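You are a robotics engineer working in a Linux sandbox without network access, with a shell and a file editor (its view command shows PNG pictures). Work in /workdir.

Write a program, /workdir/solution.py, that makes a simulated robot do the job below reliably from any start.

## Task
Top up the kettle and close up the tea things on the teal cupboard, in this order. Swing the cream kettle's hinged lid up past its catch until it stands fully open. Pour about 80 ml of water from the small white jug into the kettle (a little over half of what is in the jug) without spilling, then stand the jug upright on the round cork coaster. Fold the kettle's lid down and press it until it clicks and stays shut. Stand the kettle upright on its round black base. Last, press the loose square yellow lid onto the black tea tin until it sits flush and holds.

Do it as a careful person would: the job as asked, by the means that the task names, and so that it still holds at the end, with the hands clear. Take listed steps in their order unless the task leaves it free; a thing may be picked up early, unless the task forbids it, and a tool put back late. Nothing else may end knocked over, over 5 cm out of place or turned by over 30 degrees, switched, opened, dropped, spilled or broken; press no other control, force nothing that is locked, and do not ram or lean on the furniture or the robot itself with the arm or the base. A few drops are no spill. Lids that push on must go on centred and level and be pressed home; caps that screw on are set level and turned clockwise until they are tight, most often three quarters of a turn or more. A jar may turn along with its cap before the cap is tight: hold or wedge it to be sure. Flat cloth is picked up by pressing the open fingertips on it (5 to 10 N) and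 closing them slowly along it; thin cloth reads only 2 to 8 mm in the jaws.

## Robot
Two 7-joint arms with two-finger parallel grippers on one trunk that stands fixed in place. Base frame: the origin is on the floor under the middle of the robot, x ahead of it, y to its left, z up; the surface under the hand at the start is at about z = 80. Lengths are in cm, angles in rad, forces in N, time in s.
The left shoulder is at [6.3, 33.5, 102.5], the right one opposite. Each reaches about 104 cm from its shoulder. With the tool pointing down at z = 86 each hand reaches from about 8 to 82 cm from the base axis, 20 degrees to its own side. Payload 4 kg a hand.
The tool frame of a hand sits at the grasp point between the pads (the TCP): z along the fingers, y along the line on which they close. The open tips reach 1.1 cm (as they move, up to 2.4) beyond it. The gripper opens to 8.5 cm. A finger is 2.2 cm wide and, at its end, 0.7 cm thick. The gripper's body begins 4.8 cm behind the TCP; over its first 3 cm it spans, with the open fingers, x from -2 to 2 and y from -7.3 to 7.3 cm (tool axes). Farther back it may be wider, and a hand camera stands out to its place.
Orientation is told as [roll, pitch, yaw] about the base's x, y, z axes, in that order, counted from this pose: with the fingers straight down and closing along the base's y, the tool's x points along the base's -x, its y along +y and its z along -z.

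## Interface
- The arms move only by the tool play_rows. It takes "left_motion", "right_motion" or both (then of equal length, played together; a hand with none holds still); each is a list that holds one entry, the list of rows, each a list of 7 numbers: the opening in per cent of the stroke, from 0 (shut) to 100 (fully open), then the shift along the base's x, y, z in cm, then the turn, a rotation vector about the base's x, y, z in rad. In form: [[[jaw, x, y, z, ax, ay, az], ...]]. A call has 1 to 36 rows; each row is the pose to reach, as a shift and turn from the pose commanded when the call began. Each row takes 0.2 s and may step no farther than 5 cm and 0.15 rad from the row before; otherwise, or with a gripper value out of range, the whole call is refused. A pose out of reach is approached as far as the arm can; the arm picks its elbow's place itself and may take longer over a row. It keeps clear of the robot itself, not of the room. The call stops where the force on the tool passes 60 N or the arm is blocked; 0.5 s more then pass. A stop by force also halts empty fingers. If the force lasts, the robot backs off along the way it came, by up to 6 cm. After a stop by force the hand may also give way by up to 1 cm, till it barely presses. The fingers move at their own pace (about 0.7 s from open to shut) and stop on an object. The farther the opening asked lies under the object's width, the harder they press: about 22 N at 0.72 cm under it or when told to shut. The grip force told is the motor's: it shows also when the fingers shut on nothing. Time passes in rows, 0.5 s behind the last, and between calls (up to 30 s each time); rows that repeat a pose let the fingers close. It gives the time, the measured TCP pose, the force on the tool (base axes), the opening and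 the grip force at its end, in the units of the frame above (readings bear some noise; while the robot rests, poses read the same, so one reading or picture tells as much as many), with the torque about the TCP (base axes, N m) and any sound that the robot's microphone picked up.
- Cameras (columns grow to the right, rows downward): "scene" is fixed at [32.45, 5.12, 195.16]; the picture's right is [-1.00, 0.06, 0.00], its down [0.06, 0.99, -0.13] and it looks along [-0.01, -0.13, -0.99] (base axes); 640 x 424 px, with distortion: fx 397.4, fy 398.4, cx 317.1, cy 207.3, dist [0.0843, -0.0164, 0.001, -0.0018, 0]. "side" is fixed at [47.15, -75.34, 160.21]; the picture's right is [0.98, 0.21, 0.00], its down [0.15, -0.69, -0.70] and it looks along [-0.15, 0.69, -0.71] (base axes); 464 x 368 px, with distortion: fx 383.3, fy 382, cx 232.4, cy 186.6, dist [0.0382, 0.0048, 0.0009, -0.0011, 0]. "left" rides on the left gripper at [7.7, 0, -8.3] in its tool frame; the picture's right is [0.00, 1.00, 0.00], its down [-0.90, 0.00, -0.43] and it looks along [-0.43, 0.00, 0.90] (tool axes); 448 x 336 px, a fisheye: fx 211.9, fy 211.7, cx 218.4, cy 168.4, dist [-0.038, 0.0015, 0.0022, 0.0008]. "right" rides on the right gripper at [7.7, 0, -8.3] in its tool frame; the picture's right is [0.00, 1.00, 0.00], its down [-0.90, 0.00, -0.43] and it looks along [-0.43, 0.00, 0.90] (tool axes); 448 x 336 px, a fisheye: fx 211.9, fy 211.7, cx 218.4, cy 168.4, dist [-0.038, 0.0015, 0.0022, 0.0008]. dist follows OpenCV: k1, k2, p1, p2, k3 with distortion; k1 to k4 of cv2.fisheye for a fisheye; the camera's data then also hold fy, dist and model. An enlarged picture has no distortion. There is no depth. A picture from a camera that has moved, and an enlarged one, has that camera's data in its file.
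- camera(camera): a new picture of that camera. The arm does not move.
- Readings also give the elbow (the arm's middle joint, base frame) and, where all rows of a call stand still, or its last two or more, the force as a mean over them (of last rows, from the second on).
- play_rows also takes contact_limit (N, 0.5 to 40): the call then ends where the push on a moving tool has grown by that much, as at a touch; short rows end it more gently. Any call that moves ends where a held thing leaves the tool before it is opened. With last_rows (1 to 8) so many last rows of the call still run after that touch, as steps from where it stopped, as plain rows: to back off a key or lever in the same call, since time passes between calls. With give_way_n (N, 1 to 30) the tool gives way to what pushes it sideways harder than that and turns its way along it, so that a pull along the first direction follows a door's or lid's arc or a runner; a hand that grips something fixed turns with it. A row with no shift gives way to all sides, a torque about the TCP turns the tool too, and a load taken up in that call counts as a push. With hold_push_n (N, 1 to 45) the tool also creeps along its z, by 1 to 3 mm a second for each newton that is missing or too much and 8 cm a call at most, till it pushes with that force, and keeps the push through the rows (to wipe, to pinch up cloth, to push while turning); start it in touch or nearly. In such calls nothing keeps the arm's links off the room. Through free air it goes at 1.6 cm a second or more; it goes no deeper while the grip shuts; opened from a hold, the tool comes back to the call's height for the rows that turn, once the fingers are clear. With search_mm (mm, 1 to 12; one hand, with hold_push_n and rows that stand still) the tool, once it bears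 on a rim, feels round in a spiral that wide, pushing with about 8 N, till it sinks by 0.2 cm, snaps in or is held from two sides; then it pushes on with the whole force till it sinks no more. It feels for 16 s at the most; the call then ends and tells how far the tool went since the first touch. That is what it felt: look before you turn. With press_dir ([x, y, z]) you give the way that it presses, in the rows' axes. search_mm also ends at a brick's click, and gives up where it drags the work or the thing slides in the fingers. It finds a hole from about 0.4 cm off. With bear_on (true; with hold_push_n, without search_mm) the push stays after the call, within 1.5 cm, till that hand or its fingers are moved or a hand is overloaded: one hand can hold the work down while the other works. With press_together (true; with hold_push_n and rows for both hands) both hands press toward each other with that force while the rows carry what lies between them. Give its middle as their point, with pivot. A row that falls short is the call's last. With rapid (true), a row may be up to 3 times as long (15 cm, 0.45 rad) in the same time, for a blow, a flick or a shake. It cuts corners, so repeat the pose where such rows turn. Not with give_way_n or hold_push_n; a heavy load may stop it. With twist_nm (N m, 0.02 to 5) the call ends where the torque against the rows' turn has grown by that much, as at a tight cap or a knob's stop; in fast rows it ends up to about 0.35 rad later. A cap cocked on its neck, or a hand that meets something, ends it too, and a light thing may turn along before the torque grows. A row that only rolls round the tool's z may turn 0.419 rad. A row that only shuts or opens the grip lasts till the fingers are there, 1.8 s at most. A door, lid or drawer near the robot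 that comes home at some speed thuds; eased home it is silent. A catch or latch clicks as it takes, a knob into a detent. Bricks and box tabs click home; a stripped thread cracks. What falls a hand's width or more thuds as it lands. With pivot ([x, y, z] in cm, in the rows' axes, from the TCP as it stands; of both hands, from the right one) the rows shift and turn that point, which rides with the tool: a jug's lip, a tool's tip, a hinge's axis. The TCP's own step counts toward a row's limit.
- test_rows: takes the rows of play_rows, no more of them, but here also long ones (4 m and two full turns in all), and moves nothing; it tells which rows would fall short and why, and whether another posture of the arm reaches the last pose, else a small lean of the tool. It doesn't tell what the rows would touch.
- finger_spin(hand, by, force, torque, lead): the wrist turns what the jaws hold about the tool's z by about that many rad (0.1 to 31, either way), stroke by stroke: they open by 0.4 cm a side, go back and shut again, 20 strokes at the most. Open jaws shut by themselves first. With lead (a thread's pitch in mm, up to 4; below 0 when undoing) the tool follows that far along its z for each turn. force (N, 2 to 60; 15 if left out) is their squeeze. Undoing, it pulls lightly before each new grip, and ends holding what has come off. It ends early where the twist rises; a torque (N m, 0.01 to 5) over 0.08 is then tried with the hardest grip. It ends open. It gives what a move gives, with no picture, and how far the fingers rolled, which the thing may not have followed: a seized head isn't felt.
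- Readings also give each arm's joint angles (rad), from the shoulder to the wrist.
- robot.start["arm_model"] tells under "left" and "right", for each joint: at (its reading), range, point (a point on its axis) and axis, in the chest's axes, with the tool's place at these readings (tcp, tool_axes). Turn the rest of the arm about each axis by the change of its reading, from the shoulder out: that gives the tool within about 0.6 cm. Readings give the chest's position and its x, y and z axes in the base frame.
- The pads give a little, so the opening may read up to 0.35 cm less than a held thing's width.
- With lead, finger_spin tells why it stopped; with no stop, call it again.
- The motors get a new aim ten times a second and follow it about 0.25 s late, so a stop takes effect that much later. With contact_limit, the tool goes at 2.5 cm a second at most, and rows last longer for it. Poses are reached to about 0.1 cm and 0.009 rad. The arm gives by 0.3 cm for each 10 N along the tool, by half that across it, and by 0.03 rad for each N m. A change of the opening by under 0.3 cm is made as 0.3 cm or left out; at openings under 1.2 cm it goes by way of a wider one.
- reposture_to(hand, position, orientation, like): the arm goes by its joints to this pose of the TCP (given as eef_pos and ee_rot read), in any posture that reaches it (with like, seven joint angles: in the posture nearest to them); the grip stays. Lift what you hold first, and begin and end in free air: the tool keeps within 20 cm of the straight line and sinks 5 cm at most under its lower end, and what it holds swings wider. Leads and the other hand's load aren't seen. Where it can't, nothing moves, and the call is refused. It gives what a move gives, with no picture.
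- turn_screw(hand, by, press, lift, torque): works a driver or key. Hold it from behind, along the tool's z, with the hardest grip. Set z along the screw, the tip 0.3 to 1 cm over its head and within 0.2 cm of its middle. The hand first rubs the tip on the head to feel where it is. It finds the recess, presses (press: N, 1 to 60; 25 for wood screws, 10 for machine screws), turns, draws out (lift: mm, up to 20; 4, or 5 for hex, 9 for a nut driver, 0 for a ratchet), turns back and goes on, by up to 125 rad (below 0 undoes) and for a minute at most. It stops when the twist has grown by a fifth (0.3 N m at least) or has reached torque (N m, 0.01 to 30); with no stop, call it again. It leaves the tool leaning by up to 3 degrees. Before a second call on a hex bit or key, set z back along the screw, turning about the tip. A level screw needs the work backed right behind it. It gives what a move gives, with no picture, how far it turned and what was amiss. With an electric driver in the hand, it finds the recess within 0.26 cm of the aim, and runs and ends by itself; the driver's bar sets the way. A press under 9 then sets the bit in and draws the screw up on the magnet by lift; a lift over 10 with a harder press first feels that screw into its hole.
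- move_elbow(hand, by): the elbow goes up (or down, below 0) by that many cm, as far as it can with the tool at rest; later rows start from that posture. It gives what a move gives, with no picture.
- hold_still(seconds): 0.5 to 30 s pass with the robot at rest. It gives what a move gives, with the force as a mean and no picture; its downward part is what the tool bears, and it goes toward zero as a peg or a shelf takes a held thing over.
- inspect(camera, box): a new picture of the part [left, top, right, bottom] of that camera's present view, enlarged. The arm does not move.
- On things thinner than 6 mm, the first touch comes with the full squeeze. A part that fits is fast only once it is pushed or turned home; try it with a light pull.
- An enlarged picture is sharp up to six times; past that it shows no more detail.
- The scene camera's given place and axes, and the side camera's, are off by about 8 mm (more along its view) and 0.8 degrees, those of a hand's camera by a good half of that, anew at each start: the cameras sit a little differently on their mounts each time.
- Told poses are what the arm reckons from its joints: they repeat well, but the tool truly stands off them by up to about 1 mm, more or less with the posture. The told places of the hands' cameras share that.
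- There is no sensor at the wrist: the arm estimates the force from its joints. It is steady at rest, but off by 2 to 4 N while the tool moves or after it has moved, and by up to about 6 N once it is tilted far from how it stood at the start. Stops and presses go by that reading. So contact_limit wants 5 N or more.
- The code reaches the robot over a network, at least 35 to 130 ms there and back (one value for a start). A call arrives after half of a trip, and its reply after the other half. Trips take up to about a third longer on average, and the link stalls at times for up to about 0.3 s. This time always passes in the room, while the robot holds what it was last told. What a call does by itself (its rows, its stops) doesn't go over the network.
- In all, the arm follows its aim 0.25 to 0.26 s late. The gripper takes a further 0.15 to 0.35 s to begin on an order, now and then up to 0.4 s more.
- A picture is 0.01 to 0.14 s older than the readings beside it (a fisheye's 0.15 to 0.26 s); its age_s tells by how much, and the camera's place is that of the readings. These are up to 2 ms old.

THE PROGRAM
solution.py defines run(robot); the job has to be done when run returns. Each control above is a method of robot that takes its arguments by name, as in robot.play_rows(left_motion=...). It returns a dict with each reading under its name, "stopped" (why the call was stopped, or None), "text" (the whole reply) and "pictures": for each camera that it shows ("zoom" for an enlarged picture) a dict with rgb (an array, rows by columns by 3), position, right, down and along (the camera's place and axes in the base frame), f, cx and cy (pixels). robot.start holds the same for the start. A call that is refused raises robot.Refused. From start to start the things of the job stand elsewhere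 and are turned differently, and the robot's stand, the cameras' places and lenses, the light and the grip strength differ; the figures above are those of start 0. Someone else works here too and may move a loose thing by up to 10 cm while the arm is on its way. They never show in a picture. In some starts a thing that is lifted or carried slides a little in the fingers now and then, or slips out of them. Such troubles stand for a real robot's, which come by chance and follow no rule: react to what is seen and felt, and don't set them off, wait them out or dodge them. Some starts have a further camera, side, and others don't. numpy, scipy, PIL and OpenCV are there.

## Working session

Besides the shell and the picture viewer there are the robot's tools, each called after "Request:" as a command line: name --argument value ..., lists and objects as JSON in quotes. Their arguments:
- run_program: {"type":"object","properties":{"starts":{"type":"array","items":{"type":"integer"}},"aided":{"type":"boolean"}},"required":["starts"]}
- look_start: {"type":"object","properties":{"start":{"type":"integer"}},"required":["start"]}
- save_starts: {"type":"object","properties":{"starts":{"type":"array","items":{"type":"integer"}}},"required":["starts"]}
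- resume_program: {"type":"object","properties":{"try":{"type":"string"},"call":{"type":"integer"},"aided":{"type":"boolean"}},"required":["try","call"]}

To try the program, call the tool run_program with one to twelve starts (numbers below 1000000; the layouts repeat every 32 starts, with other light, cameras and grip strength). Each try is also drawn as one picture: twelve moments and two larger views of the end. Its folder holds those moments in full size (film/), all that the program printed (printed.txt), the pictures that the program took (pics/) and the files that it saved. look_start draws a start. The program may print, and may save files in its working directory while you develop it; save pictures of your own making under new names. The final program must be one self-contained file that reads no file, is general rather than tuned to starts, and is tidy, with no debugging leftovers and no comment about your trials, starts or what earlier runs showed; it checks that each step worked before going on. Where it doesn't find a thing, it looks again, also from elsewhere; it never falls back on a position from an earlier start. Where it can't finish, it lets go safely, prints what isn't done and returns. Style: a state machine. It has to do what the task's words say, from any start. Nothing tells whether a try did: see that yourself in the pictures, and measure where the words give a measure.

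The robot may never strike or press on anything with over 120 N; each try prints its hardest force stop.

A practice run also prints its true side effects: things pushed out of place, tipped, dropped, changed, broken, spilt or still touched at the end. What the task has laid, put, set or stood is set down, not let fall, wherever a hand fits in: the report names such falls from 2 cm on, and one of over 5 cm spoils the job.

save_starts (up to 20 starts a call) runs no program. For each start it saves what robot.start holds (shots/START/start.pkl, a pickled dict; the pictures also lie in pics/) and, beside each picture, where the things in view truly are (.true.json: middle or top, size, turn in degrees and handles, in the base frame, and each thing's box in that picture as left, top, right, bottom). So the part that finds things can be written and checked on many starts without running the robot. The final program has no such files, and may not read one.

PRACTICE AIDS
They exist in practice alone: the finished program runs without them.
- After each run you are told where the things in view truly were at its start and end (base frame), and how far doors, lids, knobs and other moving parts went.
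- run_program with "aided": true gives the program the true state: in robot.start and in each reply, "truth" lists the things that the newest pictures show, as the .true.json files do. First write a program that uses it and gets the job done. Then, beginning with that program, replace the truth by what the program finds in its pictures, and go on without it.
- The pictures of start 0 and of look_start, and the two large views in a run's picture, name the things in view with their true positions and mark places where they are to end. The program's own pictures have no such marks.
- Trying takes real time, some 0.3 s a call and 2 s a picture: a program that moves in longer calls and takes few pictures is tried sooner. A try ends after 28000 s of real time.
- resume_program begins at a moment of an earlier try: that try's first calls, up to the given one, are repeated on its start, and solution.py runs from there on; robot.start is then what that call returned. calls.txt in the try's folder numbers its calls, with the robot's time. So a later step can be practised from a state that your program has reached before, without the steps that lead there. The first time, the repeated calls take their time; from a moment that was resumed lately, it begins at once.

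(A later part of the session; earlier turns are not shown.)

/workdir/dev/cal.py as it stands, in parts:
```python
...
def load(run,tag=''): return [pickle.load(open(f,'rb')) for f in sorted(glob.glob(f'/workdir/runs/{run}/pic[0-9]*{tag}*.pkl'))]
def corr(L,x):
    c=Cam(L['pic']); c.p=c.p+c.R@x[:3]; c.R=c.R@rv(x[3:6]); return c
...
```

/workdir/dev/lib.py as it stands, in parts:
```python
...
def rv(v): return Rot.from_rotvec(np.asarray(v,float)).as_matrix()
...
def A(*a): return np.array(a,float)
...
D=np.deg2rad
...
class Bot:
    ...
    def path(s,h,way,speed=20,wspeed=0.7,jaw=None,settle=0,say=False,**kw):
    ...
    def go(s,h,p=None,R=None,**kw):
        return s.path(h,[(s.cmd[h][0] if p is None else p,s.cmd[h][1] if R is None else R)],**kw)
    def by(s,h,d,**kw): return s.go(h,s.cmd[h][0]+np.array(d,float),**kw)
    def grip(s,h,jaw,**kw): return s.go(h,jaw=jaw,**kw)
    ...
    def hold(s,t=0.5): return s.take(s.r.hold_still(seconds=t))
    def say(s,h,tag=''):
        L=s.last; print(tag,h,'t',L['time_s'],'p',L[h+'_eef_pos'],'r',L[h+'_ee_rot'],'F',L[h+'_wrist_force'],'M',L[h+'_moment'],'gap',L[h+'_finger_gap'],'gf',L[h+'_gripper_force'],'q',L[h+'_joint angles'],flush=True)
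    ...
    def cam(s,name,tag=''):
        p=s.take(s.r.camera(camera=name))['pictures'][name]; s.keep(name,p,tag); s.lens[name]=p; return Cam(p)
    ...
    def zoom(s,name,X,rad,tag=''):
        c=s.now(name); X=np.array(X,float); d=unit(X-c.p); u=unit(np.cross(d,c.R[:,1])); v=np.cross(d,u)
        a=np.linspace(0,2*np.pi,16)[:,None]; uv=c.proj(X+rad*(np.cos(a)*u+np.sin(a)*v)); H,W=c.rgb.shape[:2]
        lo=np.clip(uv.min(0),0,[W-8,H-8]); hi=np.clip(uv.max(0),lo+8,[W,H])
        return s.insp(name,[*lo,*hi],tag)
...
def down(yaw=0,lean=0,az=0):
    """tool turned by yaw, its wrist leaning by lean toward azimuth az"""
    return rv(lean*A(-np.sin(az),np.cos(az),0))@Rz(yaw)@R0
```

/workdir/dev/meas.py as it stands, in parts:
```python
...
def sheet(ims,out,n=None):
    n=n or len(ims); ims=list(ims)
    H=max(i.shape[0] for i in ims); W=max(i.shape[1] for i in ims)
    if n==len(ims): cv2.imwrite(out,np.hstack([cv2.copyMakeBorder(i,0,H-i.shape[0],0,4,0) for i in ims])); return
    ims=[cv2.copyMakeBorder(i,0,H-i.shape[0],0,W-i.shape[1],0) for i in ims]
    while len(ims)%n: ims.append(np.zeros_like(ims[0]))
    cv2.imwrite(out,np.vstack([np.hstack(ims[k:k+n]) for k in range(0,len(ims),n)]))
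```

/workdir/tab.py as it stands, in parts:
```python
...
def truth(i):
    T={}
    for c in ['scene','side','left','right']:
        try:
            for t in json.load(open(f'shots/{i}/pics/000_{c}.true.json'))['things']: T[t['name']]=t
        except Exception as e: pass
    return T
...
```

```bash
cd /workdir; cat dev/fit.py; cat dev/meas.py; cat dev/cal.py; cat tab.py; python tab.py
```

```text
import sys; sys.path.insert(0,'/workdir/dev')
from meas import *
from scipy.ndimage import map_coordinates, gaussian_filter1d
def sample(img,uv): return map_coordinates(img,[uv[...,1],uv[...,0]],order=1,mode='constant',cval=np.nan)
def find_edges(img,uv,n,reach):
    s=np.arange(-reach-2,reach+2.01,.5); t=np.stack([-n[:,1],n[:,0]],-1)
    pr=np.mean([sample(img,uv[:,None]+s[:,None]*n[:,None]+k*t[:,None]) for k in(-1.5,0,1.5)],0)
    g=np.nan_to_num(-gaussian_filter1d(pr,1.6,axis=1,order=1)*2)[:,3:-3]; s=s[3:-3]
    i=np.clip(g.argmax(1),1,len(s)-2); r=np.arange(len(g)); a,b,c=g[r,i-1],g[r,i],g[r,i+1]
    ok=(b>=a)&(b>=c)&(b>0); off=s[i]+.25*(a-c)/np.where(ok,a+c-2*b-1e-9,1)
    return off,np.where(ok,b,0)
def seg(a,b,n,out):
    P=np.linspace(a,b,n); return P,np.tile(np.array(out,float),(n,1))
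def pads():
    S=[]
    for s in(-1,1):
        S+=[seg((1.1,s*4.475,-2.4),(1.1,s*4.475,.4),20,(0,-s,0)),seg((1.1,s*4.985,-2.4),(1.1,s*4.985,-.2),20,(0,s,0)),seg((1.1,s*4.55,-2.57),(1.1,s*4.9,-2.57),6,(0,0,-1))]
    return np.vstack([a for a,b in S]),np.vstack([b for a,b in S])
def padcal(Ls,x0=np.zeros(6),draw=None):
    P,N=pads(); x=x0.copy(); h=Ls[0]['cam']
    W=[(l['pose'][h][0]+P@l['pose'][h][1].T,N@l['pose'][h][1].T) for l in Ls]
    G=[np.log(cv2.cvtColor(l['pic']['rgb'],cv2.COLOR_RGB2GRAY).astype(np.float32)+10) for l in Ls]
    sh=[]
    for l,(X,M),g,side in zip(Ls,W,G,(-1,1)):
        c=corr(l,x); m=P[:,1]*side>0; best=[]
        gb=cv2.GaussianBlur(g,(0,0),1.5); d=np.stack(np.meshgrid(np.arange(-90,91,2.),np.arange(-90,91,2.)),-1).reshape(-1,1,2)
        sc=np.nan_to_num(np.clip(sample(gb,c.proj(X[m]-.09*M[m])+d)-sample(gb,c.proj(X[m]+.09*M[m])+d),-.3,.3)); w=np.where(abs(N[m][:,2])>0,2,1)
        k=(sc*w).sum(1).argmax(); sh.append((m,c.proj(X[m])+d[k]))
    x=least_squares(lambda x:np.r_[np.concatenate([(corr(l,x).proj(X[m])-t).ravel() for l,(X,M),(m,t) in zip(Ls,W,sh)])*.1,x[:3]/.5,x[3:]/.008],x).x
    for reach in(7,4,2):
        O=[]
        for l,(X,M),g,(m,_) in zip(Ls,W,G,sh):
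            c=corr(l,x); uv=c.proj(X[m]); T=np.cross(M[m],l['pose'][h][1][:,0]); t=c.proj(X[m]+.01*T)-uv; n=np.stack([t[:,1],-t[:,0]],-1); n/=np.linalg.norm(n,axis=1,keepdims=True)
            n*=np.sign(((c.proj(X[m]+.01*M[m])-uv)*n).sum(1))[:,None]
            off,st=find_edges(g,uv,n,reach); k=st>.02; O.append((l,X[m][k],(uv+off[:,None]*n)[k],n[k]))
        f=lambda x:np.r_[np.concatenate([((corr(l,x).proj(X)-e)*n).sum(1) for l,X,e,n in O])/.5,x[:3]/.5,x[3:]/.008]
        o=least_squares(f,x,loss='soft_l1'); x=o.x
    return x,np.median(abs(o.fun[:-6]))*.5,len(o.fun)-6
if __name__=='__main__':
    for run in('004_start25','005_start25'):
        x,e,n=padcal(load(run,'finger')); print(x[:3],np.rad2deg(x[3:]),e,n); np.save(f'runs/{run}/xp.npy',x)
import sys; sys.path.insert(0,'/workdir/dev')
from cal import *
def plane(c,O,U,V,ur,vr,res=0.03,step=1,gain=1):
    u=np.arange(ur[0],ur[1],res); v=np.arange(vr[1],vr[0],-res); UU,VV=np.meshgrid(u,v)
    P=np.array(O,float)+UU[...,None]*np.array(U,float)+VV[...,None]*np.array(V,float); uv=c.proj(P).astype(np.float32)
    im=cv2.remap(c.rgb,uv[...,0],uv[...,1],cv2.INTER_CUBIC)[...,::-1]; im=(255*(im/255.)**(1/gain)).astype(np.uint8).copy(); ov=im.copy()
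    for a in np.arange(np.ceil(ur[0]/step)*step,ur[1],step):
        x=int(round((a-ur[0])/res)); cv2.line(ov,(x,0),(x,im.shape[0]),(0,0,255) if a==0 else (0,255,255),1); cv2.putText(im,'%g'%a,(x+2,12),0,.4,(0,0,255),1);cv2.putText(ov,'%g'%a,(x+2,12),0,.4,(0,0,255),1)
    for a in np.arange(np.ceil(vr[0]/step)*step,vr[1],step):
        y=int(round((vr[1]-a)/res)); cv2.line(ov,(0,y),(im.shape[1],y),(0,0,255) if a==0 else (0,255,255),1); cv2.putText(im,'%g'%a,(2,y-2),0,.4,(0,0,255),1);cv2.putText(ov,'%g'%a,(2,y-2),0,.4,(0,0,255),1)
    return cv2.addWeighted(im,.65,ov,.35,0)
def sheet(ims,out,n=None):
    n=n or len(ims); ims=list(ims)
    H=max(i.shape[0] for i in ims); W=max(i.shape[1] for i in ims)
    if n==len(ims): cv2.imwrite(out,np.hstack([cv2.copyMakeBorder(i,0,H-i.shape[0],0,4,0) for i in ims])); return
    ims=[cv2.copyMakeBorder(i,0,H-i.shape[0],0,W-i.shape[1],0) for i in ims]
    while len(ims)%n: ims.append(np.zeros_like(ims[0]))
    cv2.imwrite(out,np.vstack([np.hstack(ims[k:k+n]) for k in range(0,len(ims),n)]))
import sys,glob; sys.path.insert(0,'/workdir/dev')
from lib import *
from scipy.optimize import least_squares
def load(run,tag=''): return [pickle.load(open(f,'rb')) for f in sorted(glob.glob(f'/workdir/runs/{run}/pic[0-9]*{tag}*.pkl'))]
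def corr(L,x):
    c=Cam(L['pic']); c.p=c.p+c.R@x[:3]; c.R=c.R@rv(x[3:6]); return c
def rect(c,C,half,res,z):
    g=np.arange(-half,half+1e-6,res); X,Y=np.meshgrid(C[0]+g,C[1]+g); P=np.stack([X,Y,np.full_like(X,z)],-1)
    uv=c.proj(P).astype(np.float32); return cv2.remap(c.rgb,uv[...,0],uv[...,1],cv2.INTER_CUBIC),P
def calibrate(Ls,C,verbose=True):
    x=np.zeros(6)
    for it in range(3):
        ims=[rect(corr(L,x),C,6,.04,80.6) for L in Ls]; G=[cv2.GaussianBlur(cv2.cvtColor(i,cv2.COLOR_RGB2GRAY).astype(np.float32),(0,0),1) for i,_ in ims]
        obs=[]; pts=[(150+a,150+b) for a in(-55,0,55) for b in (-55,0,55)]; m=40 if it==0 else 10; w=22
        for k,g in enumerate(G):
            uv=[]
            for (u,v) in pts:
                s=cv2.matchTemplate(g[v-w-m:v+w+m+1,u-w-m:u+w+m+1],G[0][v-w:v+w+1,u-w:u+w+1],cv2.TM_CCOEFF_NORMED)
                j,i=np.unravel_index(s[1:-1,1:-1].argmax(),(2*m-1,2*m-1)); j+=1;i+=1
                dx=.5*(s[j,i-1]-s[j,i+1])/(s[j,i-1]+s[j,i+1]-2*s[j,i]); dy=.5*(s[j-1,i]-s[j+1,i])/(s[j-1,i]+s[j+1,i]-2*s[j,i])
                uv.append(corr(Ls[k],x).proj(ims[k][1][v,u]+.04*A(i-m+dx,j-m+dy,0)))
            obs.append(np.array(uv))
        def res(x):
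            P=np.array([corr(L,x).hit(o,80.6)[:,:2] for L,o in zip(Ls,obs)]); return (P-P.mean(0)).ravel()
        o=least_squares(res,x,loss='soft_l1',f_scale=.1); x=o.x
    r=o.fun.reshape(len(Ls),-1,2)
    if verbose: print('t',x[:3],'deg',np.rad2deg(x[3:]),'rms',r.std()); print(r.mean(1).T)
    return x
if __name__=='__main__':
    Ls=load(sys.argv[1],'coaster'); C=Ls[0]['truth']['coaster']['centre']
    x=calibrate(Ls,C)
    for sub in ([0,1,2,3,4],[4,5,6,7,8],[0,1,6,8],[0,1,6]): calibrate([Ls[i] for i in sub],C)
    for L in Ls:
        im,P=rect(corr(L,x),C,6,.04,80.6); m=(im[...,0].astype(int)>im[...,1]); print(P[m].mean(0)-C,np.sqrt(m.sum()*.0016/np.pi))
    for L in Ls[:3]:
        c=Cam(L['pic']); p,R=L['pose']['left']; print(R.T@(c.p-p),(R.T@c.R).ravel())
    np.save(f'runs/{sys.argv[1]}/x.npy',x)
import json,pickle,glob,sys
import numpy as np
def truth(i):
    T={}
    for c in ['scene','side','left','right']:
        try:
            for t in json.load(open(f'shots/{i}/pics/000_{c}.true.json'))['things']: T[t['name']]=t
        except Exception as e: pass
    return T
if __name__=='__main__':
  names=set()
  for i in range(32):
    T=truth(i); names|=set(T)
    s=pickle.load(open(f'shots/{i}/start.pkl','rb'))
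    def f(n,k='centre'):
        if n not in T: return '   --   --   --'
        t=T[n]; return '%5.1f %5.1f %4.0f'%(t[k][0],t[k][1],t.get('yaw',0))
    print('%2d'%i,'K',f('kettle'),'| J',f('milk jug'),'| C',f('coaster'),'| B',f('electric kettle base','top'),'| T',f('tea tin'),'| L',f('lid'),'| hands',np.round(s['left_eef_pos'][:2]),np.round(s['right_eef_pos'][:2]),np.round(s['left_ee_rot'],1),np.round(s['right_ee_rot'],1), T['kettle']['size'],T['milk jug']['size'],T['kettle']['foot_top_z'][0])
  print(names)
 0 K  35.0 -12.8  177 | J  55.1   3.4 -177 | C  36.9  12.5   20 | B  56.1 -36.7  -62 | T  62.0  19.3   75 | L  46.0  27.0    0 | hands [34. 16.] [ 34. -17.] [0. 0. 0.] [ 0.  0. -0.] [21.9, 15.6, 19.6] [11.5, 7.5, 10.0] 80.0
 1 K  45.5 -14.0   90 | J  40.7   4.1   12 | C  32.2  20.0   61 | B  40.8 -38.5  -67 | T  60.9  14.4 -126 | L  46.0  27.0    0 | hands [34. 15.] [ 34. -15.] [0. 0. 0.] [ 0. -0.  0.] [21.9, 15.6, 19.6] [11.5, 7.5, 10.0] 80.0
 2 K  53.7 -12.4  178 | J  32.0   1.9  -91 | C  33.2  25.4  -39 | B  57.4 -42.9   -2 | T  52.8   5.6 -106 | L  46.0  27.0    0 | hands [36. 12.] [ 30. -59.] [0. 0. 0.] [0. 0. 0.] [21.9, 15.6, 19.6] [11.5, 7.5, 10.0] 80.0
 3 K  47.6 -10.2  163 | J  39.9   7.8  -29 | C  33.2  24.9 -170 | B  58.4 -33.6  179 | T  54.8   8.2  -97 | L  46.0  27.0    0 | hands [35. 14.] [ 34. -16.] [0. 0. 0.] [0. 0. 0.] [21.9, 15.6, 19.6] [11.5, 7.5, 10.0] 80.0
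 4 K  55.6 -15.3   -2 | J  32.6   1.5    3 | C  32.2  15.9  -90 | B  53.0 -37.7 -100 | T  59.4  16.9  144 | L  46.0  22.0    0 | hands [35. 14.] [ 33. -18.] [ 0.  0. -0.] [0. 0. 0.] [21.9, 15.6, 19.6] [11.5, 7.5, 10.0] 80.0
 5 K  50.6  -9.6  180 | J  29.9   2.3 -100 | C  33.2  24.5  106 | B  35.8 -39.0   22 | T  61.3   9.1  -19 | L  46.0  27.0    0 | hands [35. 14.] [ 33. -18.] [0. 0. 0.] [-0.  0.  0.] [21.9, 15.6, 19.6] [11.5, 7.5, 10.0] 80.0
 6 K  38.7  -9.1  172 | J  32.4   6.7   -3 | C  32.1  19.9   39 | B  43.5 -32.5   -4 | T  48.8  14.3   16 | L    --   --   -- | hands [34. 16.] [ 33. -17.] [0. 0. 0.] [ 0.  0. -0.] [21.9, 15.6, 19.6] [11.5, 7.5, 10.0] 80.0
 7 K  61.1  -3.3   27 | J  36.6   5.8    0 | C  38.1  18.2 -100 | B  58.0 -37.9 -105 | T  66.8  16.7  -47 | L    --   --   -- | hands [33. 19.] [ 35. -13.] [ 0. -0. -0.] [0. 0. 0.] [21.9, 15.6, 19.6] [11.5, 7.5, 10.0] 80.0
 8 K  56.4 -19.9  -56 | J  44.5   5.3   58 | C  31.2  15.9  175 | B  54.9 -44.0  168 | T  58.5  12.3   99 | L  46.0  22.0    0 | hands [37.  8.] [ 33. -18.] [ 0. -0. -0.] [0. 0. 0.] [21.9, 15.6, 19.6] [11.5, 7.5, 10.0] 80.0
 9 K  61.8 -16.1 -154 | J  41.4   4.5  107 | C  36.9  20.9 -166 | B  62.1 -46.7  -33 | T  62.5   1.8  -19 | L    --   --   -- | hands [37.  9.] [ 31. -21.] [0. 0. 0.] [-0.  0.  0.] [21.9, 15.6, 19.6] [11.5, 7.5, 10.0] 80.0
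10 K  55.8 -15.8   28 | J  32.4   1.0   89 | C  32.5  20.2   59 | B  51.3 -39.3 -135 | T  47.6   2.9 -158 | L  46.0  22.0    0 | hands [37.  7.] [ 30. -22.] [0. 0. 0.] [0. 0. 0.] [21.9, 15.6, 19.6] [11.5, 7.5, 10.0] 80.0
11 K  37.8  -5.4   -2 | J  34.2   9.1 -180 | C  31.8  24.8  -33 | B  45.6 -30.7  -23 | T  53.3  18.9  152 | L  46.0  32.0    0 | hands [33. 19.] [ 36. -10.] [0. 0. 0.] [0. 0. 0.] [21.9, 15.6, 19.6] [11.5, 7.5, 10.0] 80.0
12 K  64.1  -5.0    0 | J  54.0  11.1   76 | C  48.3  28.2  -62 | B  68.4 -27.7   43 | T  75.4  11.3 -107 | L    --   --   -- | hands [34. 17.] [ 36. -11.] [0. 0. 0.] [0. 0. 0.] [21.9, 15.6, 19.6] [11.5, 7.5, 10.0] 80.0
13 K  57.5  -7.1  108 | J  33.6   5.5   26 | C  30.7  22.8    6 | B  51.9 -34.6  -81 | T  60.8  23.9  -81 | L    --   --   -- | hands [33. 19.] [ 35. -14.] [ 0.  0. -0.] [0. 0. 0.] [21.9, 15.6, 19.6] [11.5, 7.5, 10.0] 80.0
14 K  42.5 -14.5 -179 | J  31.5   3.7  143 | C  48.7   4.0    5 | B  45.1 -43.1   91 | T  62.9  19.0   75 | L  46.0  27.0    0 | hands [34. 15.] [ 34. -16.] [0. 0. 0.] [0. 0. 0.] [21.9, 15.6, 19.6] [11.5, 7.5, 10.0] 80.0
15 K  38.0 -10.5  -21 | J  45.5  10.2 -165 | C  32.4  25.6  173 | B  38.6 -37.6   16 | T  57.9  -0.3 -100 | L  46.0  27.0    0 | hands [36. 11.] [ 33. -17.] [0. 0. 0.] [0. 0. 0.] [21.9, 15.6, 19.6] [11.5, 7.5, 10.0] 80.0
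16 K  39.5 -11.0  -96 | J  44.7   8.9   43 | C  31.5  24.9   87 | B  52.5 -35.1 -177 | T  60.0   0.9   -3 | L  46.0  27.0    0 | hands [36. 11.] [ 34. -17.] [0. 0. 0.] [0. 0. 0.] [21.9, 15.6, 19.6] [11.5, 7.5, 10.0] 80.0
17 K  54.8  -3.7   -3 | J  35.8  12.0    0 | C  33.0  23.6  -65 | B  56.0 -33.7   75 | T  56.8  11.6 -169 | L  46.0  32.0    0 | hands [33. 19.] [ 35. -15.] [ 0. -0.  0.] [0. 0. 0.] [21.9, 15.6, 19.6] [11.5, 7.5, 10.0] 80.0
18 K  59.0 -11.0   96 | J  40.1  -3.9 -169 | C  38.5  23.1  150 | B  59.9 -39.0  142 | T  52.8  37.4    3 | L  51.0  27.0    0 | hands [34. 16.] [ 36. -11.] [0. 0. 0.] [0. 0. 0.] [21.9, 15.6, 19.6] [11.5, 7.5, 10.0] 80.0
19 K  53.2 -11.8  159 | J  32.9   1.4 -102 | C  31.3  24.8  -96 | B  40.2 -36.6  -58 | T  56.4  17.7  100 | L  46.0  27.0    0 | hands [34. 17.] [ 35. -14.] [ 0.  0. -0.] [0. 0. 0.] [21.9, 15.6, 19.6] [11.5, 7.5, 10.0] 80.0
20 K  52.5   1.7   95 | J  33.5   1.2  -45 | C  35.0  18.9   46 | B  52.4 -30.6   62 | T  61.5  25.5  -10 | L    --   --   -- | hands [31. 22.] [37. -8.] [0. 0. 0.] [-0.  0.  0.] [21.9, 15.6, 19.6] [11.5, 7.5, 10.0] 80.0
21 K  56.4  -5.8   28 | J  35.8 -12.7  102 | C  33.6  20.0  159 | B  54.7 -42.3   94 | T  60.0  27.9   77 | L  46.0  27.0    0 | hands [34. 16.] [ 36. -12.] [0. 0. 0.] [0. 0. 0.] [21.9, 15.6, 19.6] [11.5, 7.5, 10.0] 80.0
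22 K  57.5   0.0  117 | J  32.9  -6.8   99 | C  31.4  23.1 -177 | B  52.0 -29.6   56 | T  59.9  20.6   97 | L  46.0  32.0    0 | hands [32. 20.] [ 36. -12.] [-0. -0.  0.] [ 0.  0. -0.] [21.9, 15.6, 19.6] [11.5, 7.5, 10.0] 80.0
23 K  49.1 -15.0    0 | J  40.1   0.8  -11 | C  34.6  18.4  -79 | B  37.7 -38.7   -2 | T  54.7   8.6  174 | L  46.0  22.0    0 | hands [35. 14.] [ 32. -20.] [0. 0. 0.] [0. 0. 0.] [21.9, 15.6, 19.6] [11.5, 7.5, 10.0] 80.0
24 K  52.0  -5.4   27 | J  42.3  14.2  100 | C  33.1  30.5  -57 | B  51.7 -35.2 -106 | T  62.3  26.4 -109 | L  46.0  32.0    0 | hands [31. 21.] [37. -8.] [0. 0. 0.] [0. 0. 0.] [21.9, 15.6, 19.6] [11.5, 7.5, 10.0] 80.0
25 K  57.1  -8.5    2 | J  33.2  10.4  173 | C  31.5  25.4  -30 | B  52.0 -34.6   63 | T  62.4  18.4 -108 | L  46.0  27.0    0 | hands [35. 13.] [ 34. -16.] [0. 0. 0.] [0. 0. 0.] [21.9, 15.6, 19.6] [11.5, 7.5, 10.0] 80.0
26 K  49.1 -10.0    0 | J  43.3   7.2 -150 | C  33.9  24.0   82 | B  42.7 -29.8  -89 | T  57.9   8.2  -86 | L  46.0  27.0    0 | hands [36. 12.] [ 35. -15.] [0. 0. 0.] [0. 0. 0.] [21.9, 15.6, 19.6] [11.5, 7.5, 10.0] 80.0
27 K  42.4  -3.5 -175 | J  38.3  13.5  149 | C  31.6  28.5  -90 | B  51.9 -29.6  -90 | T  57.9  17.6  101 | L  46.0  32.0    0 | hands [32. 19.] [ 35. -14.] [ 0. -0.  0.] [0. 0. 0.] [21.9, 15.6, 19.6] [11.5, 7.5, 10.0] 80.0
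28 K  54.4 -23.4   13 | J  36.9  -5.2   16 | C  33.2  20.2   35 | B  46.2 -45.8   10 | T  52.0   9.9  -25 | L  46.0  22.0    0 | hands [37.  7.] [ 35. -30.] [ 0.  0. -0.] [-0.  0.  0.] [21.9, 15.6, 19.6] [11.5, 7.5, 10.0] 80.0
29 K  59.3  -6.5  160 | J  56.5  16.8  145 | C  40.0  19.2 -126 | B  56.9 -36.2  -99 | T  64.8  32.2   84 | L    --   --   -- | hands [34. 16.] [ 34. -54.] [0. 0. 0.] [0. 0. 0.] [21.9, 15.6, 19.6] [11.5, 7.5, 10.0] 80.0
30 K  37.8 -10.3   -4 | J  46.4   6.0  -88 | C  33.4  22.8 -107 | B  42.0 -36.5  -20 | T  56.7  28.3   83 | L  46.0  27.0    0 | hands [33. 17.] [ 36. -11.] [0. 0. 0.] [0. 0. 0.] [21.9, 15.6, 19.6] [11.5, 7.5, 10.0] 80.0
31 K  57.4  -7.7   -7 | J  31.2  -0.5   86 | C  31.9  25.2 -162 | B  55.9 -38.2   76 | T  48.5  16.8   26 | L  46.0  27.0    0 | hands [34. 15.] [ 36. -11.] [0. 0. 0.] [-0.  0. -0.] [21.9, 15.6, 19.6] [11.5, 7.5, 10.0] 80.0
{'kettle lid', 'kettle', 'kettle base', 'kettle switch', 'milk jug', 'kettle cord', 'kettle plug', 'electric kettle base', 'tea tin', 'lid', 'coaster', 'teaspoon'}
```

View /workdir/start0/pics/000_scene.png

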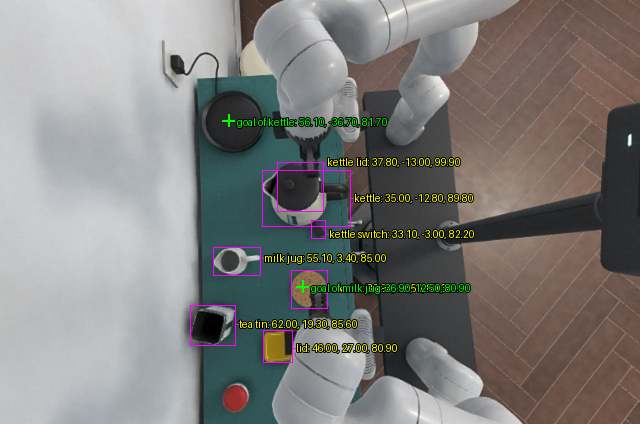

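View /workdir/start0/pics/000_side.png

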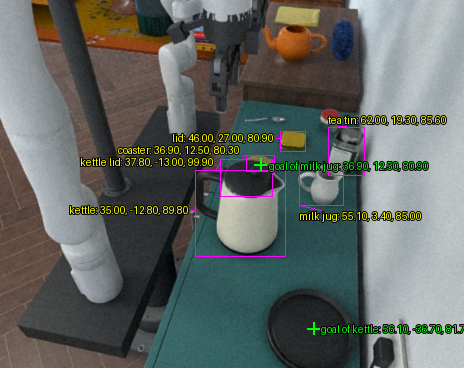

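```bash
cd /workdir; python -c "
import pickle,numpy as np,json
s=pickle.load(open('shots/0/start.pkl','rb'))
print(json.dumps(s['arm_model'],default=lambda a:np.asarray(a).tolist()))
print({k:v for k,v in s.items() if k not in('arm_model','pictures','text')})
from tab import truth
for k,v in truth(0).items(): print(v)
"
```

```text
{"left": {"at": [0.53547, 0.04171, 0.00297, 1.30324, 0.0, 1.79647, 2.60874], "range": [[-3.05433, 3.05433], [-2.19911, 2.19911], [-3.05433, 3.05433], [0.03491, 2.53073], [-3.05433, 3.05433], [-2.04204, 2.04204], [-3.05433, 3.05433]], "point": [[6.0, 33.0, -12.84], [6.27, 33.46, 0.0], [7.36, 33.56, 21.02], [7.79, 32.56, 42.04], [24.97, 21.7, 46.71], [33.85, 16.44, 49.08], [33.84, 16.43, 32.33]], "axis": [[0.0, 0.0, -1.0], [0.5103, 0.86, 0.0], [0.0359, -0.0213, 0.9991], [0.5077, 0.8615, 0.0001], [0.8396, -0.4949, 0.2239], [0.5077, 0.8615, 0.0001], [0.0001, 0.0, -1.0]], "slides": [false, false, false, false, false, false, false], "tcp": [33.84, 16.43, 18.13], "tool_axes": [[-1.0, -0.0003, -0.0001], [-0.0003, 1.0, 0.0], [0.0001, 0.0, -1.0]]}, "right": {"at": [0.50946, 0.05585, -0.01868, 1.19747, -0.00192, 1.88949, 2.61066], "range": [[-3.05433, 3.05433], [-2.19911, 2.19911], [-3.05433, 3.05433], [0.03491, 2.53073], [-3.05433, 3.05433], [-2.04204, 2.04204], [-3.05433, 3.05433]], "point": [[6.0, -33.0, -12.84], [6.26, -33.47, 0.0], [7.6, -33.45, 21.01], [8.3, -32.33, 42.01], [25.09, -21.81, 48.52], [33.78, -16.72, 51.82], [33.72, -16.68, 35.08]], "axis": [[0.0, 0.0, 1.0], [-0.4877, 0.873, 0.0], [-0.0488, -0.0272, -0.9984], [-0.5039, 0.8638, 0.001], [-0.8208, -0.4785, -0.3121], [-0.5044, 0.8635, 0.0029], [0.0026, -0.0018, 1.0]], "slides": [false, false, false, false, false, false, false], "tcp": [33.69, -16.65, 20.87], "tool_axes": [[-1.0, 0.0022,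 0.0026], [0.0022, 1.0, 0.0018], [-0.0026, 0.0018, -1.0]]}}
{'stopped': None, 'time_s': 0.0, 'left_eef_pos': [33.85, 16.43, 120.62], 'left_ee_rot': [0.0, 0.0, 0.0], 'left_wrist_force': [0.0, 0.0, 0.0], 'left_moment': [0.0, 0.0, 0.0], 'left_finger_gap': 8.51, 'left_gripper_force': 0.1, 'left_joint angles': [0.536, 0.042, 0.003, 1.304, 0.0, 1.796, 2.609], 'left_elbow': [7.8, 32.6, 144.5], 'right_eef_pos': [33.71, -16.64, 123.38], 'right_ee_rot': [0.002, 0.002, -0.002], 'right_wrist_force': [0.0, 0.0, 0.0], 'right_moment': [0.0, 0.0, 0.0], 'right_finger_gap': 8.51, 'right_gripper_force': 0.0, 'right_joint angles': [0.51, 0.056, -0.019, 1.197, -0.002, 1.89, 2.611], 'right_elbow': [8.3, -32.3, 144.49], 'chest position': [-0.0, 0.01, 102.47], 'chest axes': [[1.0, 0.0, 0.0], [0.0, 1.0, 0.0], [0.0, 0.0, 1.0]]}
{'name': 'kettle lid', 'centre': [37.8, -13.0, 99.9], 'handles': [[39.4, -13.1, 102.2]], 'moves': 'turns', 'axis': [-0.06, -1.0, 0.0], 'pivot': [32.0, -12.6, 99.9], 'now': -0.0, 'shut_open': [0.0, 82.0], 'box': [202, 114, 274, 179]}
{'name': 'milk jug', 'centre': [55.1, 3.4, 85.0], 'size': [11.5, 7.5, 10.0], 'yaw': -177.0, 'tilt': 0, 'foot_top_z': [80.0, 90.0], 'handles': [[49.8, 3.1, 86.4]], 'box': [275, 176, 307, 217]}
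{'name': 'kettle', 'centre': [35.0, -12.8, 89.8], 'size': [21.9, 15.6, 19.6], 'yaw': 177.0, 'tilt': 0, 'foot_top_z': [80.0, 99.6], 'handles': [[25.6, -12.3, 91.3]], 'box': [200, 72, 271, 195]}
{'name': 'coaster', 'centre': [36.9, 12.5, 80.3], 'size': [10.0, 10.0, 0.6], 'yaw': 20.0, 'tilt': 0, 'foot_top_z': [80.0, 80.6], 'box': [306, 105, 339, 144]}
{'name': 'electric kettle base', 'top': [56.1, -36.7, 81.7], 'size': [2.0, 2.0], 'yaw': -62.0}
{'name': 'tea tin', 'centre': [62.0, 19.3, 85.6], 'size': [7.4, 7.4, 11.3], 'yaw': 75.0, 'tilt': 0, 'foot_top_z': [80.0, 91.3], 'box': [312, 189, 355, 236]}
{'name': 'lid', 'centre': [46.0, 27.0, 80.9], 'size': [8.2, 8.2, 1.8], 'yaw': 0.0, 'tilt': 0, 'foot_top_z': [80.0, 81.8], 'box': [345, 144, 369, 170]}
{'name': 'kettle switch', 'centre': [33.1, -3.0, 82.2], 'handles': [[32.9, -2.6, 82.6]], 'moves': 'turns', 'axis': [-0.89, -0.45, 0.0], 'pivot': [34.9, -6.5, 82.2], 'now': -0.0, 'shut_open': [0.0, 14.0], 'box': [261, 102, 281, 117]}
```

```bash
cd /workdir; ls -t v | head -40; ls runs/005_start25 | head -60; cat runs/008_start0/printed.txt | cut -c1-220 | tail -30
```

```text
b.png
a.png
m1.png
calls.txt
film
film.png
pic000_finger.pkl
pic001_finger.pkl
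pic002_jug.pkl
pic003_jug.pkl
pic004_jug.pkl
pic005_jug.pkl
pic006_kettle.pkl
pic007_jug.pkl
pic008_jug.pkl
pic009_lid.pkl
pic010_lid.pkl
pic011_tin.pkl
pic012_tin.pkl
pic013_kettle.pkl
pic014_kettle.pkl
pic015_base.pkl
pic016_base.pkl
pic017_kettle.pkl
pic018_kettle.pkl
pic019_kettle.pkl
pic020_kettle.pkl
pic021_hand.pkl
pic022_hand.pkl
pic023_hand.pkl
pic024_hand.pkl
pic025_hand.pkl
pics
printed.txt
solution.py
xp.npy
1 right t 46.0 p [35.43, -12.41, 100.77] r [0.002, 0.364, 0.003] F [1.5, 0.9, -11.9] M [-0.3, 0.51, -0.17] gap 2.12 gf 13.7 q [0.414, 0.398, -0.079, 1.553, -0.14, 1.517, 2.684]
    kettle [38.3, -12.4, 93.2] 24 [79.8, 106.7]
5 right t 49.7 p [35.48, -12.44, 105.13] r [-0.001, 0.35, 0.002] F [1.7, -0.2, -14.1] M [-0.05, 0.74, -0.11] gap 2.12 gf 13.8 q [0.414, 0.36, -0.086, 1.461, -0.133, 1.634, 2.658]
    kettle [38.3, -12.5, 97.6] 24 [84.2, 111.1]
5 right t 56.9 p [35.49, -12.36, 105.05] r [0.0, 0.349, 0.002] F [0.3, 1.2, -13.6] M [-0.21, 0.53, -0.29] gap 2.12 gf 14.4 q [0.421, 0.356, -0.075, 1.466, -0.136, 1.628, 2.662]
    kettle [38.3, -12.4, 97.5] 25 [84.1, 111.0]
0 right t 59.3 p [35.54, -12.39, 100.29] r [0.002, 0.335, 0.004] F [-0.6, 1.8, -6.2] M [-0.31, 0.2, 0.06] gap 2.12 gf 12.9 q [0.415, 0.386, -0.087, 1.578, -0.127, 1.475, 2.676]
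    kettle [38.8, -12.4, 93.0] 21 [79.8, 106.1]
back right t 62.0 p [29.24, -12.4, 95.64] r [0.005, -0.001, -0.002] F [1.8, -0.9, -7.8] M [0.02, 0.0, -0.15] gap 2.07 gf 12.4 q [0.581, 0.122, -0.154, 2.046, 0.019, 0.97, 2.395]
    kettle [35.0, -12.3, 89.9] 1 [80.0, 99.9]
off right t 64.9 p [29.23, -12.38, 103.65] r [0.0, -0.003, -0.002] F [0.0, 1.0, -0.4] M [-0.04, 0.08, -0.12] gap 5.08 gf 0.1 q [0.567, 0.031, -0.161, 1.861, 0.007, 1.246, 2.409]
    kettle [34.9, -12.3, 89.8] 0 [80.0, 99.6]
at right t 69.5 p [29.07, -12.29, 94.8] r [-0.001, -0.002, -0.002] F [0.0, 0.1, 0.2] M [-0.15, 0.14, 0.0] gap 5.08 gf 0.0 q [0.572, 0.138, -0.178, 2.061, 0.033, 0.944, 2.372]
    kettle [34.9, -12.3, 89.8] 0 [80.0, 99.6]
grip right t 71.6 p [29.05, -12.32, 94.82] r [-0.001, -0.002, -0.002] F [0.4, -0.7, 0.3] M [-0.24, 0.33, 0.17] gap 2.28 gf 11.8 q [0.572, 0.138, -0.178, 2.061, 0.033, 0.944, 2.372]
    kettle [34.9, -12.3, 89.8] 0 [80.0, 99.6]
tilted right t 74.2 p [29.06, -12.31, 94.83] r [-0.001, -0.003, -0.002] F [0.4, -0.2, 0.3] M [-0.26, 0.17, 0.0] gap 2.28 gf 12.3 q [0.572, 0.136, -0.178, 2.063, 0.033, 0.944, 2.372]
    kettle [34.9, -12.3, 89.8] 0 [80.0, 99.6]
1 right t 75.2 p [29.16, -12.25, 95.46] r [-0.001, -0.002, -0.002] F [-0.1, 0.4, -8.4] M [-0.15, -0.02, -0.13] gap 2.23 gf 12.1 q [0.569, 0.131, -0.178, 2.044, 0.03, 0.969, 2.377]
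    kettle [34.7, -12.2, 90.1] 2 [80.0, 100.2]
5 right t 78.7 p [29.06, -12.29, 99.46] r [0.0, 0.007, 0.0] F [-1.6, 0.2, -10.1] M [-0.14, 0.17, -0.2] gap 2.23 gf 15.4 q [0.557, 0.079, -0.18, 1.957, 0.01, 1.114, 2.402]
    kettle [32.2, -12.2, 92.6] 18 [79.8, 105.3]
5 right t 85.1 p [29.05, -12.28, 99.77] r [0.009, 0.002, 0.004] F [0.0, 0.9, -8.2] M [-0.23, 0.11, 0.02] gap 2.23 gf 12.7 q [0.541, 0.068, -0.192, 1.957, 0.007, 1.115, 2.409]
    kettle [31.9, -12.4, 92.9] 21 [79.7, 106.0]
0 right t 87.4 p [29.16, -12.23, 95.45] r [0.007, -0.004, -0.002] F [-2.3, -4.5, 11.6] M [0.04, -0.03, -0.1] gap 2.07 gf 13.1 q [0.545, 0.129, -0.199, 2.049, 0.026, 0.96, 2.382]
    kettle [35.0, -12.2, 89.8] 0 [80.0, 99.6]
back right t 90.2 p [29.16, -12.2, 95.44] r [0.005, -0.003, -0.004] F [-1.7, -2.4, 9.4] M [-0.04, 0.02, -0.11] gap 2.07 gf 13.0 q [0.546, 0.129, -0.199, 2.049, 0.03, 0.96, 2.377]
    kettle [35.0, -12.2, 89.8] 0 [80.0, 99.6]
off right t 93.5 p [29.12, -12.27, 102.82] r [0.0, 0.0, 0.0] F [-1.4, 1.1, 0.1] M [-0.15, -0.26, -0.12] gap 5.08 gf 0.0 q [0.529, 0.042, -0.204, 1.88, 0.009, 1.22, 2.403]
    kettle [35.0, -12.2, 89.8] 0 [80.0, 99.6]
```

```bash
cd /workdir; cat > t.py <<'E'
import sys; sys.path.insert(0,'dev')
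from fit import *
Ls=load('005_start25'); x=np.load('runs/005_start25/xp.npy')
ims=[]
for i in (2,3,4,5,7,8):
    im=Ls[i]['pic']['rgb'][...,::-1]; ims.append(im)
    c=corr(Ls[i],x); print(i,c.p,c.R[:,2])
sheet(ims,'v/a.png',3)
E
python t.py
```

```text
2 [ 32.265   9.736 112.592] [ 0.423  0.001 -0.906]
3 [ 17.638   9.785 106.849] [ 0.709  0.001 -0.705]
4 [ 33.79   28.504 105.828] [ 0.    -0.304 -0.953]
5 [33.723 36.199 99.363] [-0.001 -0.612 -0.79 ]
7 [ 33.78   16.818 111.789] [ 0.     0.141 -0.99 ]
8 [ 41.218  11.111 111.251] [-0.674  0.001 -0.739]
```

View /workdir/v/a.png

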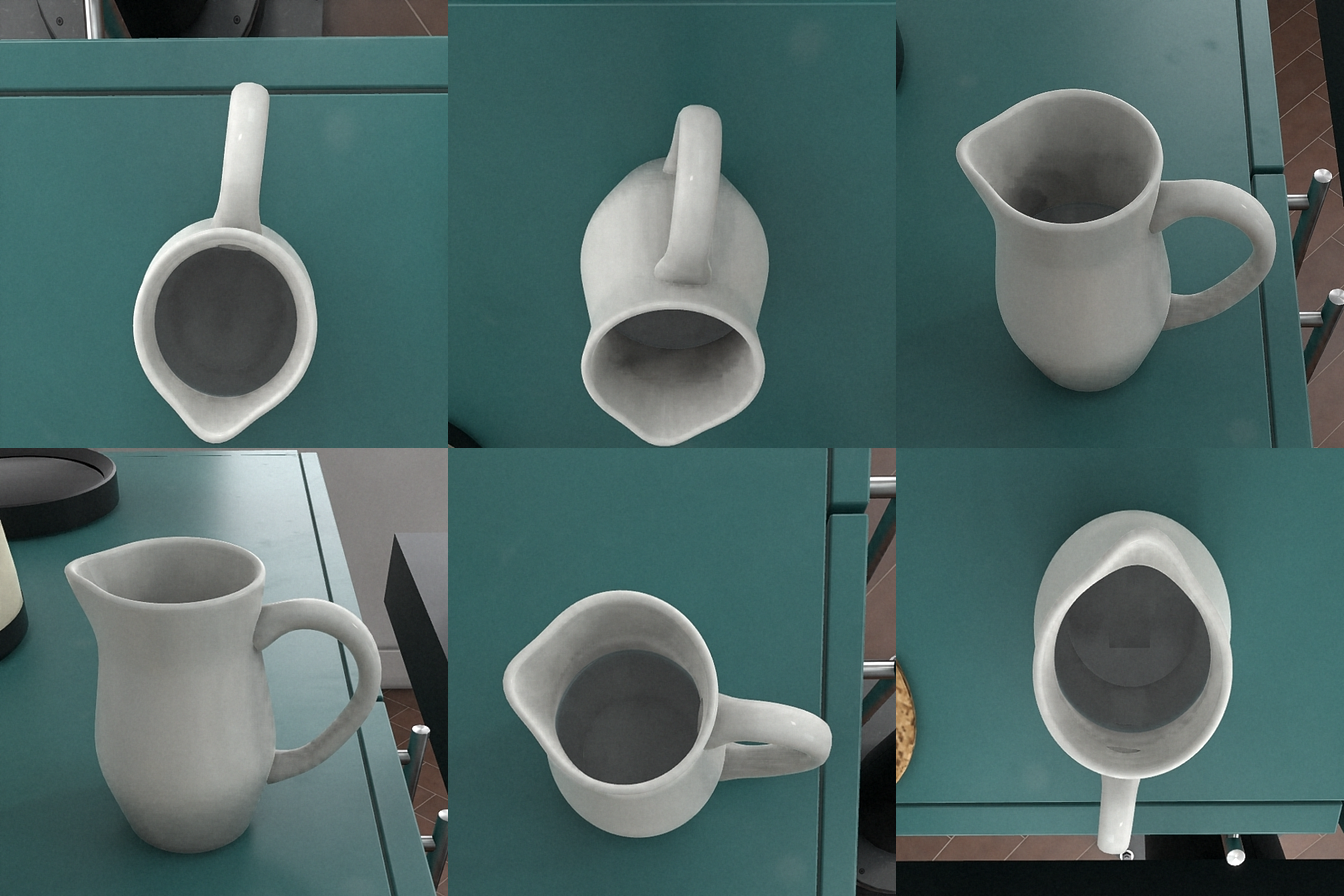

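```bash
cd /workdir; cat > solution.py <<'E'
import sys; sys.path.insert(0,'/workdir/dev')
from lib import *
def run(robot):
    b=Bot(robot); T=b.truth; Z=A(0,0,1); h='right'
    # open lid
    y=D(T['kettle']['yaw']); U=A(np.cos(y),np.sin(y),0); V=np.cross(Z,U); K=A(*T['kettle']['centre'][:2],80)-2.8*U
    H=K+6.05*U+19.9*Z; kn=lambda f:H+rv(V*f)@(-7.4*U+2.35*Z)+1.55*Z
    R=down(y+np.pi if abs(y+np.pi)<1.5 else y-np.pi)
    b.go(h,kn(0)+6*Z,R,jaw=55); b.go(h,kn(0),speed=8); b.grip(h,0,settle=4)
    b.path(h,[(kn(f),R) for f in D(np.linspace(0,82,15))],speed=6); b.grip(h,55,settle=3); b.by(h,[0,0,8]); b.cam('side'); print(T['kettle lid'])
    b.go(h,A(30,-45,120))
    h='left'
    def st(tag):
        b.zoom('side',J+7*Z,12); b.say(h,tag); j=T['milk jug']; print('    jug',j['centre'],j['tilt'],j['yaw'],j['foot_top_z'])
    for (u,z,lean,op) in [(6.3,6.2,30,45),(0,7.5,0,100),(0,7.5,45,100)]:
        y=D(T['milk jug']['yaw']); U=A(np.cos(y),np.sin(y),0); V=np.cross(Z,U); J=A(*T['milk jug']['centre'][:2],80)-1.8*U
        R=down(y+np.pi,D(lean),y); a=R[:,2]; p=J+u*U+z*Z
        b.go(h,p-12*a,R,jaw=op); b.go(h,p,speed=8,settle=1); b.hold(1); st('at'); b.grip(h,0,settle=4); st('grip'); b.cam(h)
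        b.by(h,[0,0,4],speed=4); b.hold(1); st('up')
        b.by(h,[0,-6,0],speed=10);b.by(h,[0,6,0],speed=10); b.hold(3); st('shaken')
        p1=b.cmd[h][0]; b.go(h,R=rv(-V*D(35))@R,wspeed=.4); b.hold(1); st('35'); b.cam(h); b.go(h,R=R,wspeed=.4)
        b.by(h,[0,0,-4],speed=3); b.grip(h,op,settle=4); b.go(h,p-12*a); st('off')
E
```

```text
(no output)
```

Request:
run_program --starts '[0]' --aided true

```text
start 0: the program ran to its end; ended at 100 s after 77 calls; force stops 0; side effects: none; picture: runs/009_start0/film.png
truly, at the start (base frame, cm): kettle lid middle [37.8, -13.0, 99.9], turned to -0.0 degrees (shut 0.0, open 82.0); milk jug middle [55.1, 3.4, 85.0], turned -177.0 degrees; kettle middle [35.0, -12.8, 89.8], turned 177.0 degrees; coaster middle [36.9, 12.5, 80.3], turned 20.0 degrees; electric kettle base top [56.1, -36.7, 81.7], turned -62.0 degrees; tea tin middle [62.0, 19.3, 85.6], turned 75.0 degrees; lid middle [46.0, 27.0, 80.9], turned 0.0 degrees; kettle switch middle [33.1, -3.0, 82.2], turned to -0.0 degrees (shut 0.0, open 14.0)
truly, at the end (base frame, cm): kettle lid middle [32.8, -13.2, 105.6], turned to 81.8 degrees (shut 0.0, open 82.0); milk jug middle [58.7, 3.4, 85.0], turned -177.0 degrees; kettle middle [34.9, -13.3, 89.8], turned 176.0 degrees; coaster middle [36.9, 12.5, 80.3], turned 20.0 degrees; electric kettle base top [56.1, -36.7, 81.7], turned -62.0 degrees; tea tin middle [62.0, 19.3, 85.6], turned 75.0 degrees; kettle switch middle [33.1, -3.5, 82.2], turned to 0.0 degrees (shut 0.0, open 14.0); lid middle [46.0, 27.0, 80.9], turned 0.0 degrees; dial middle [57.0, 38.0, 84.8], turned to 0.0 degrees (shut 0.0, open 355.0); kitchen timer middle [57.0, 38.0, 81.7], turned -90.0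 degrees; teaspoon middle [35.0, 37.0, 80.7], turned 10.0 degrees; kettle plug middle [66.8, -46.0, 98.0], turned -90.0 degrees; kettle base middle [56.1, -36.7, 81.1], turned -152.0 degrees
truly, parts that move: kettle lid turns from 0 (shut) to 82 (open) degrees: -0 at the start, -0 to 82 on the way, 81.8 at the end; kettle switch turns from 0 (shut) to 14 (open) degrees: -0 at the start, -0 to -0 on the way, 0 at the end; dial turns from 0 (shut) to 355 (open) degrees: 0 at the start, 0 to 0 on the way, 0 at the end
 [-1.4, 1.9, -1.4] M [-0.4, -0.12, 0.11] gap 8.51 gf 0.0 q [0.342, 0.756, -0.421, 0.96, 0.281, 1.473, 2.402]
    jug [55.8, 3.4, 85.0] 0 -177.0 [80.0, 90.0]
   note: ['hardest press of base, trunk or arm so far: 50 N', 'stops so far: 1']
   note: ['hardest press of base, trunk or arm so far: 50 N', 'stops so far: 1']
at left t 77.0 p [57.59, 3.48, 87.47] r [0.0, -0.78, 0.054] F [-2.8, 0.7, 1.3] M [-0.36, -0.04, 0.25] gap 8.51 gf 0.2 q [0.977, 0.663, 0.26, 1.915, 1.492, 0.41, 0.904]
    jug [55.8, 3.4, 85.0] 0 -177.0 [80.0, 90.0]
   note: ['hardest press of base, trunk or arm so far: 50 N', 'stops so far: 1']
grip left t 79.2 p [57.59, 3.5, 87.48] r [0.0, -0.78, 0.054] F [-2.9, 0.3, 1.4] M [-0.3, -0.04, 0.3] gap 6.67 gf 21.5 q [0.977, 0.661, 0.26, 1.915, 1.494, 0.41, 0.904]
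    jug [55.9, 3.4, 85.0] 0 -177.0 [80.0, 90.0]
   note: ['hardest press of base, trunk or arm so far: 50 N', 'stops so far: 1']
up left t 82.5 p [57.64, 3.44, 91.48] r [0.0, -0.78, 0.054] F [-0.5, 1.6, -6.1] M [-0.42, -0.42, -0.18] gap 6.55 gf 18.7 q [0.932, 0.578, 0.194, 1.883, 1.312, 0.471, 1.138]
    jug [55.8, 3.4, 88.7] 2 -177.0 [83.4, 93.9]
   note: ['hardest press of base, trunk or arm so far: 50 N', 'stops so far: 1']
   note: ['hardest press of base, trunk or arm so far: 50 N', 'stops so far: 1']
shaken left t 88.5 p [57.59, 3.45, 91.47] r [0.0, -0.78, 0.054] F [-1.1, 2.3, -4.1] M [-0.23, -0.43, -0.14] gap 6.55 gf 18.9 q [0.955, 0.578, 0.225, 1.885, 1.299, 0.457, 1.147]
    jug [55.8, 3.4, 88.7] 2 -177.0 [83.4, 93.9]
   note: ['hardest press of base, trunk or arm so far: 50 N', 'stops so far: 1']
35 left t 92.3 p [57.6, 3.45, 91.48] r [-0.002, -0.174, 0.052] F [-0.8, 1.1, -4.6] M [-0.35, -0.14, -0.07] gap 6.16 gf 21.4 q [0.332, 0.728, -0.443, 1.312, 0.464, 1.056, 2.224]
    jug [54.0, 3.3, 88.7] 13 -177.0 [82.5, 94.8]
   note: ['hardest press of base, trunk or arm so far: 50 N', 'stops so far: 1']
   note: ['hardest press of base, trunk or arm so far: 50 N', 'stops so far: 1']
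   stop None at [58.06  3.54 89.12] aim [57.598  3.494 87.5  ]
   note: ['hardest press of base, trunk or arm so far: 50 N', 'stops so far: 1']
   note: ['hardest press of base, trunk or arm so far: 50 N', 'stops so far: 1']
   stop None at [48.6   3.   94.34] aim [49.124  3.05  95.985]
off left t 100.1 p [48.6, 3.0, 94.34] r [-0.002, -0.785, 0.047] F [-0.6, 0.0, -3.6] M [0.01, -0.41, 0.09] gap 8.51 gf 0.1 q [1.152, 0.433, 0.232, 2.037, 1.243, 0.579, 1.084]
    jug [58.7, 3.4, 85.0] 0 -177.0 [80.0, 90.0]
```

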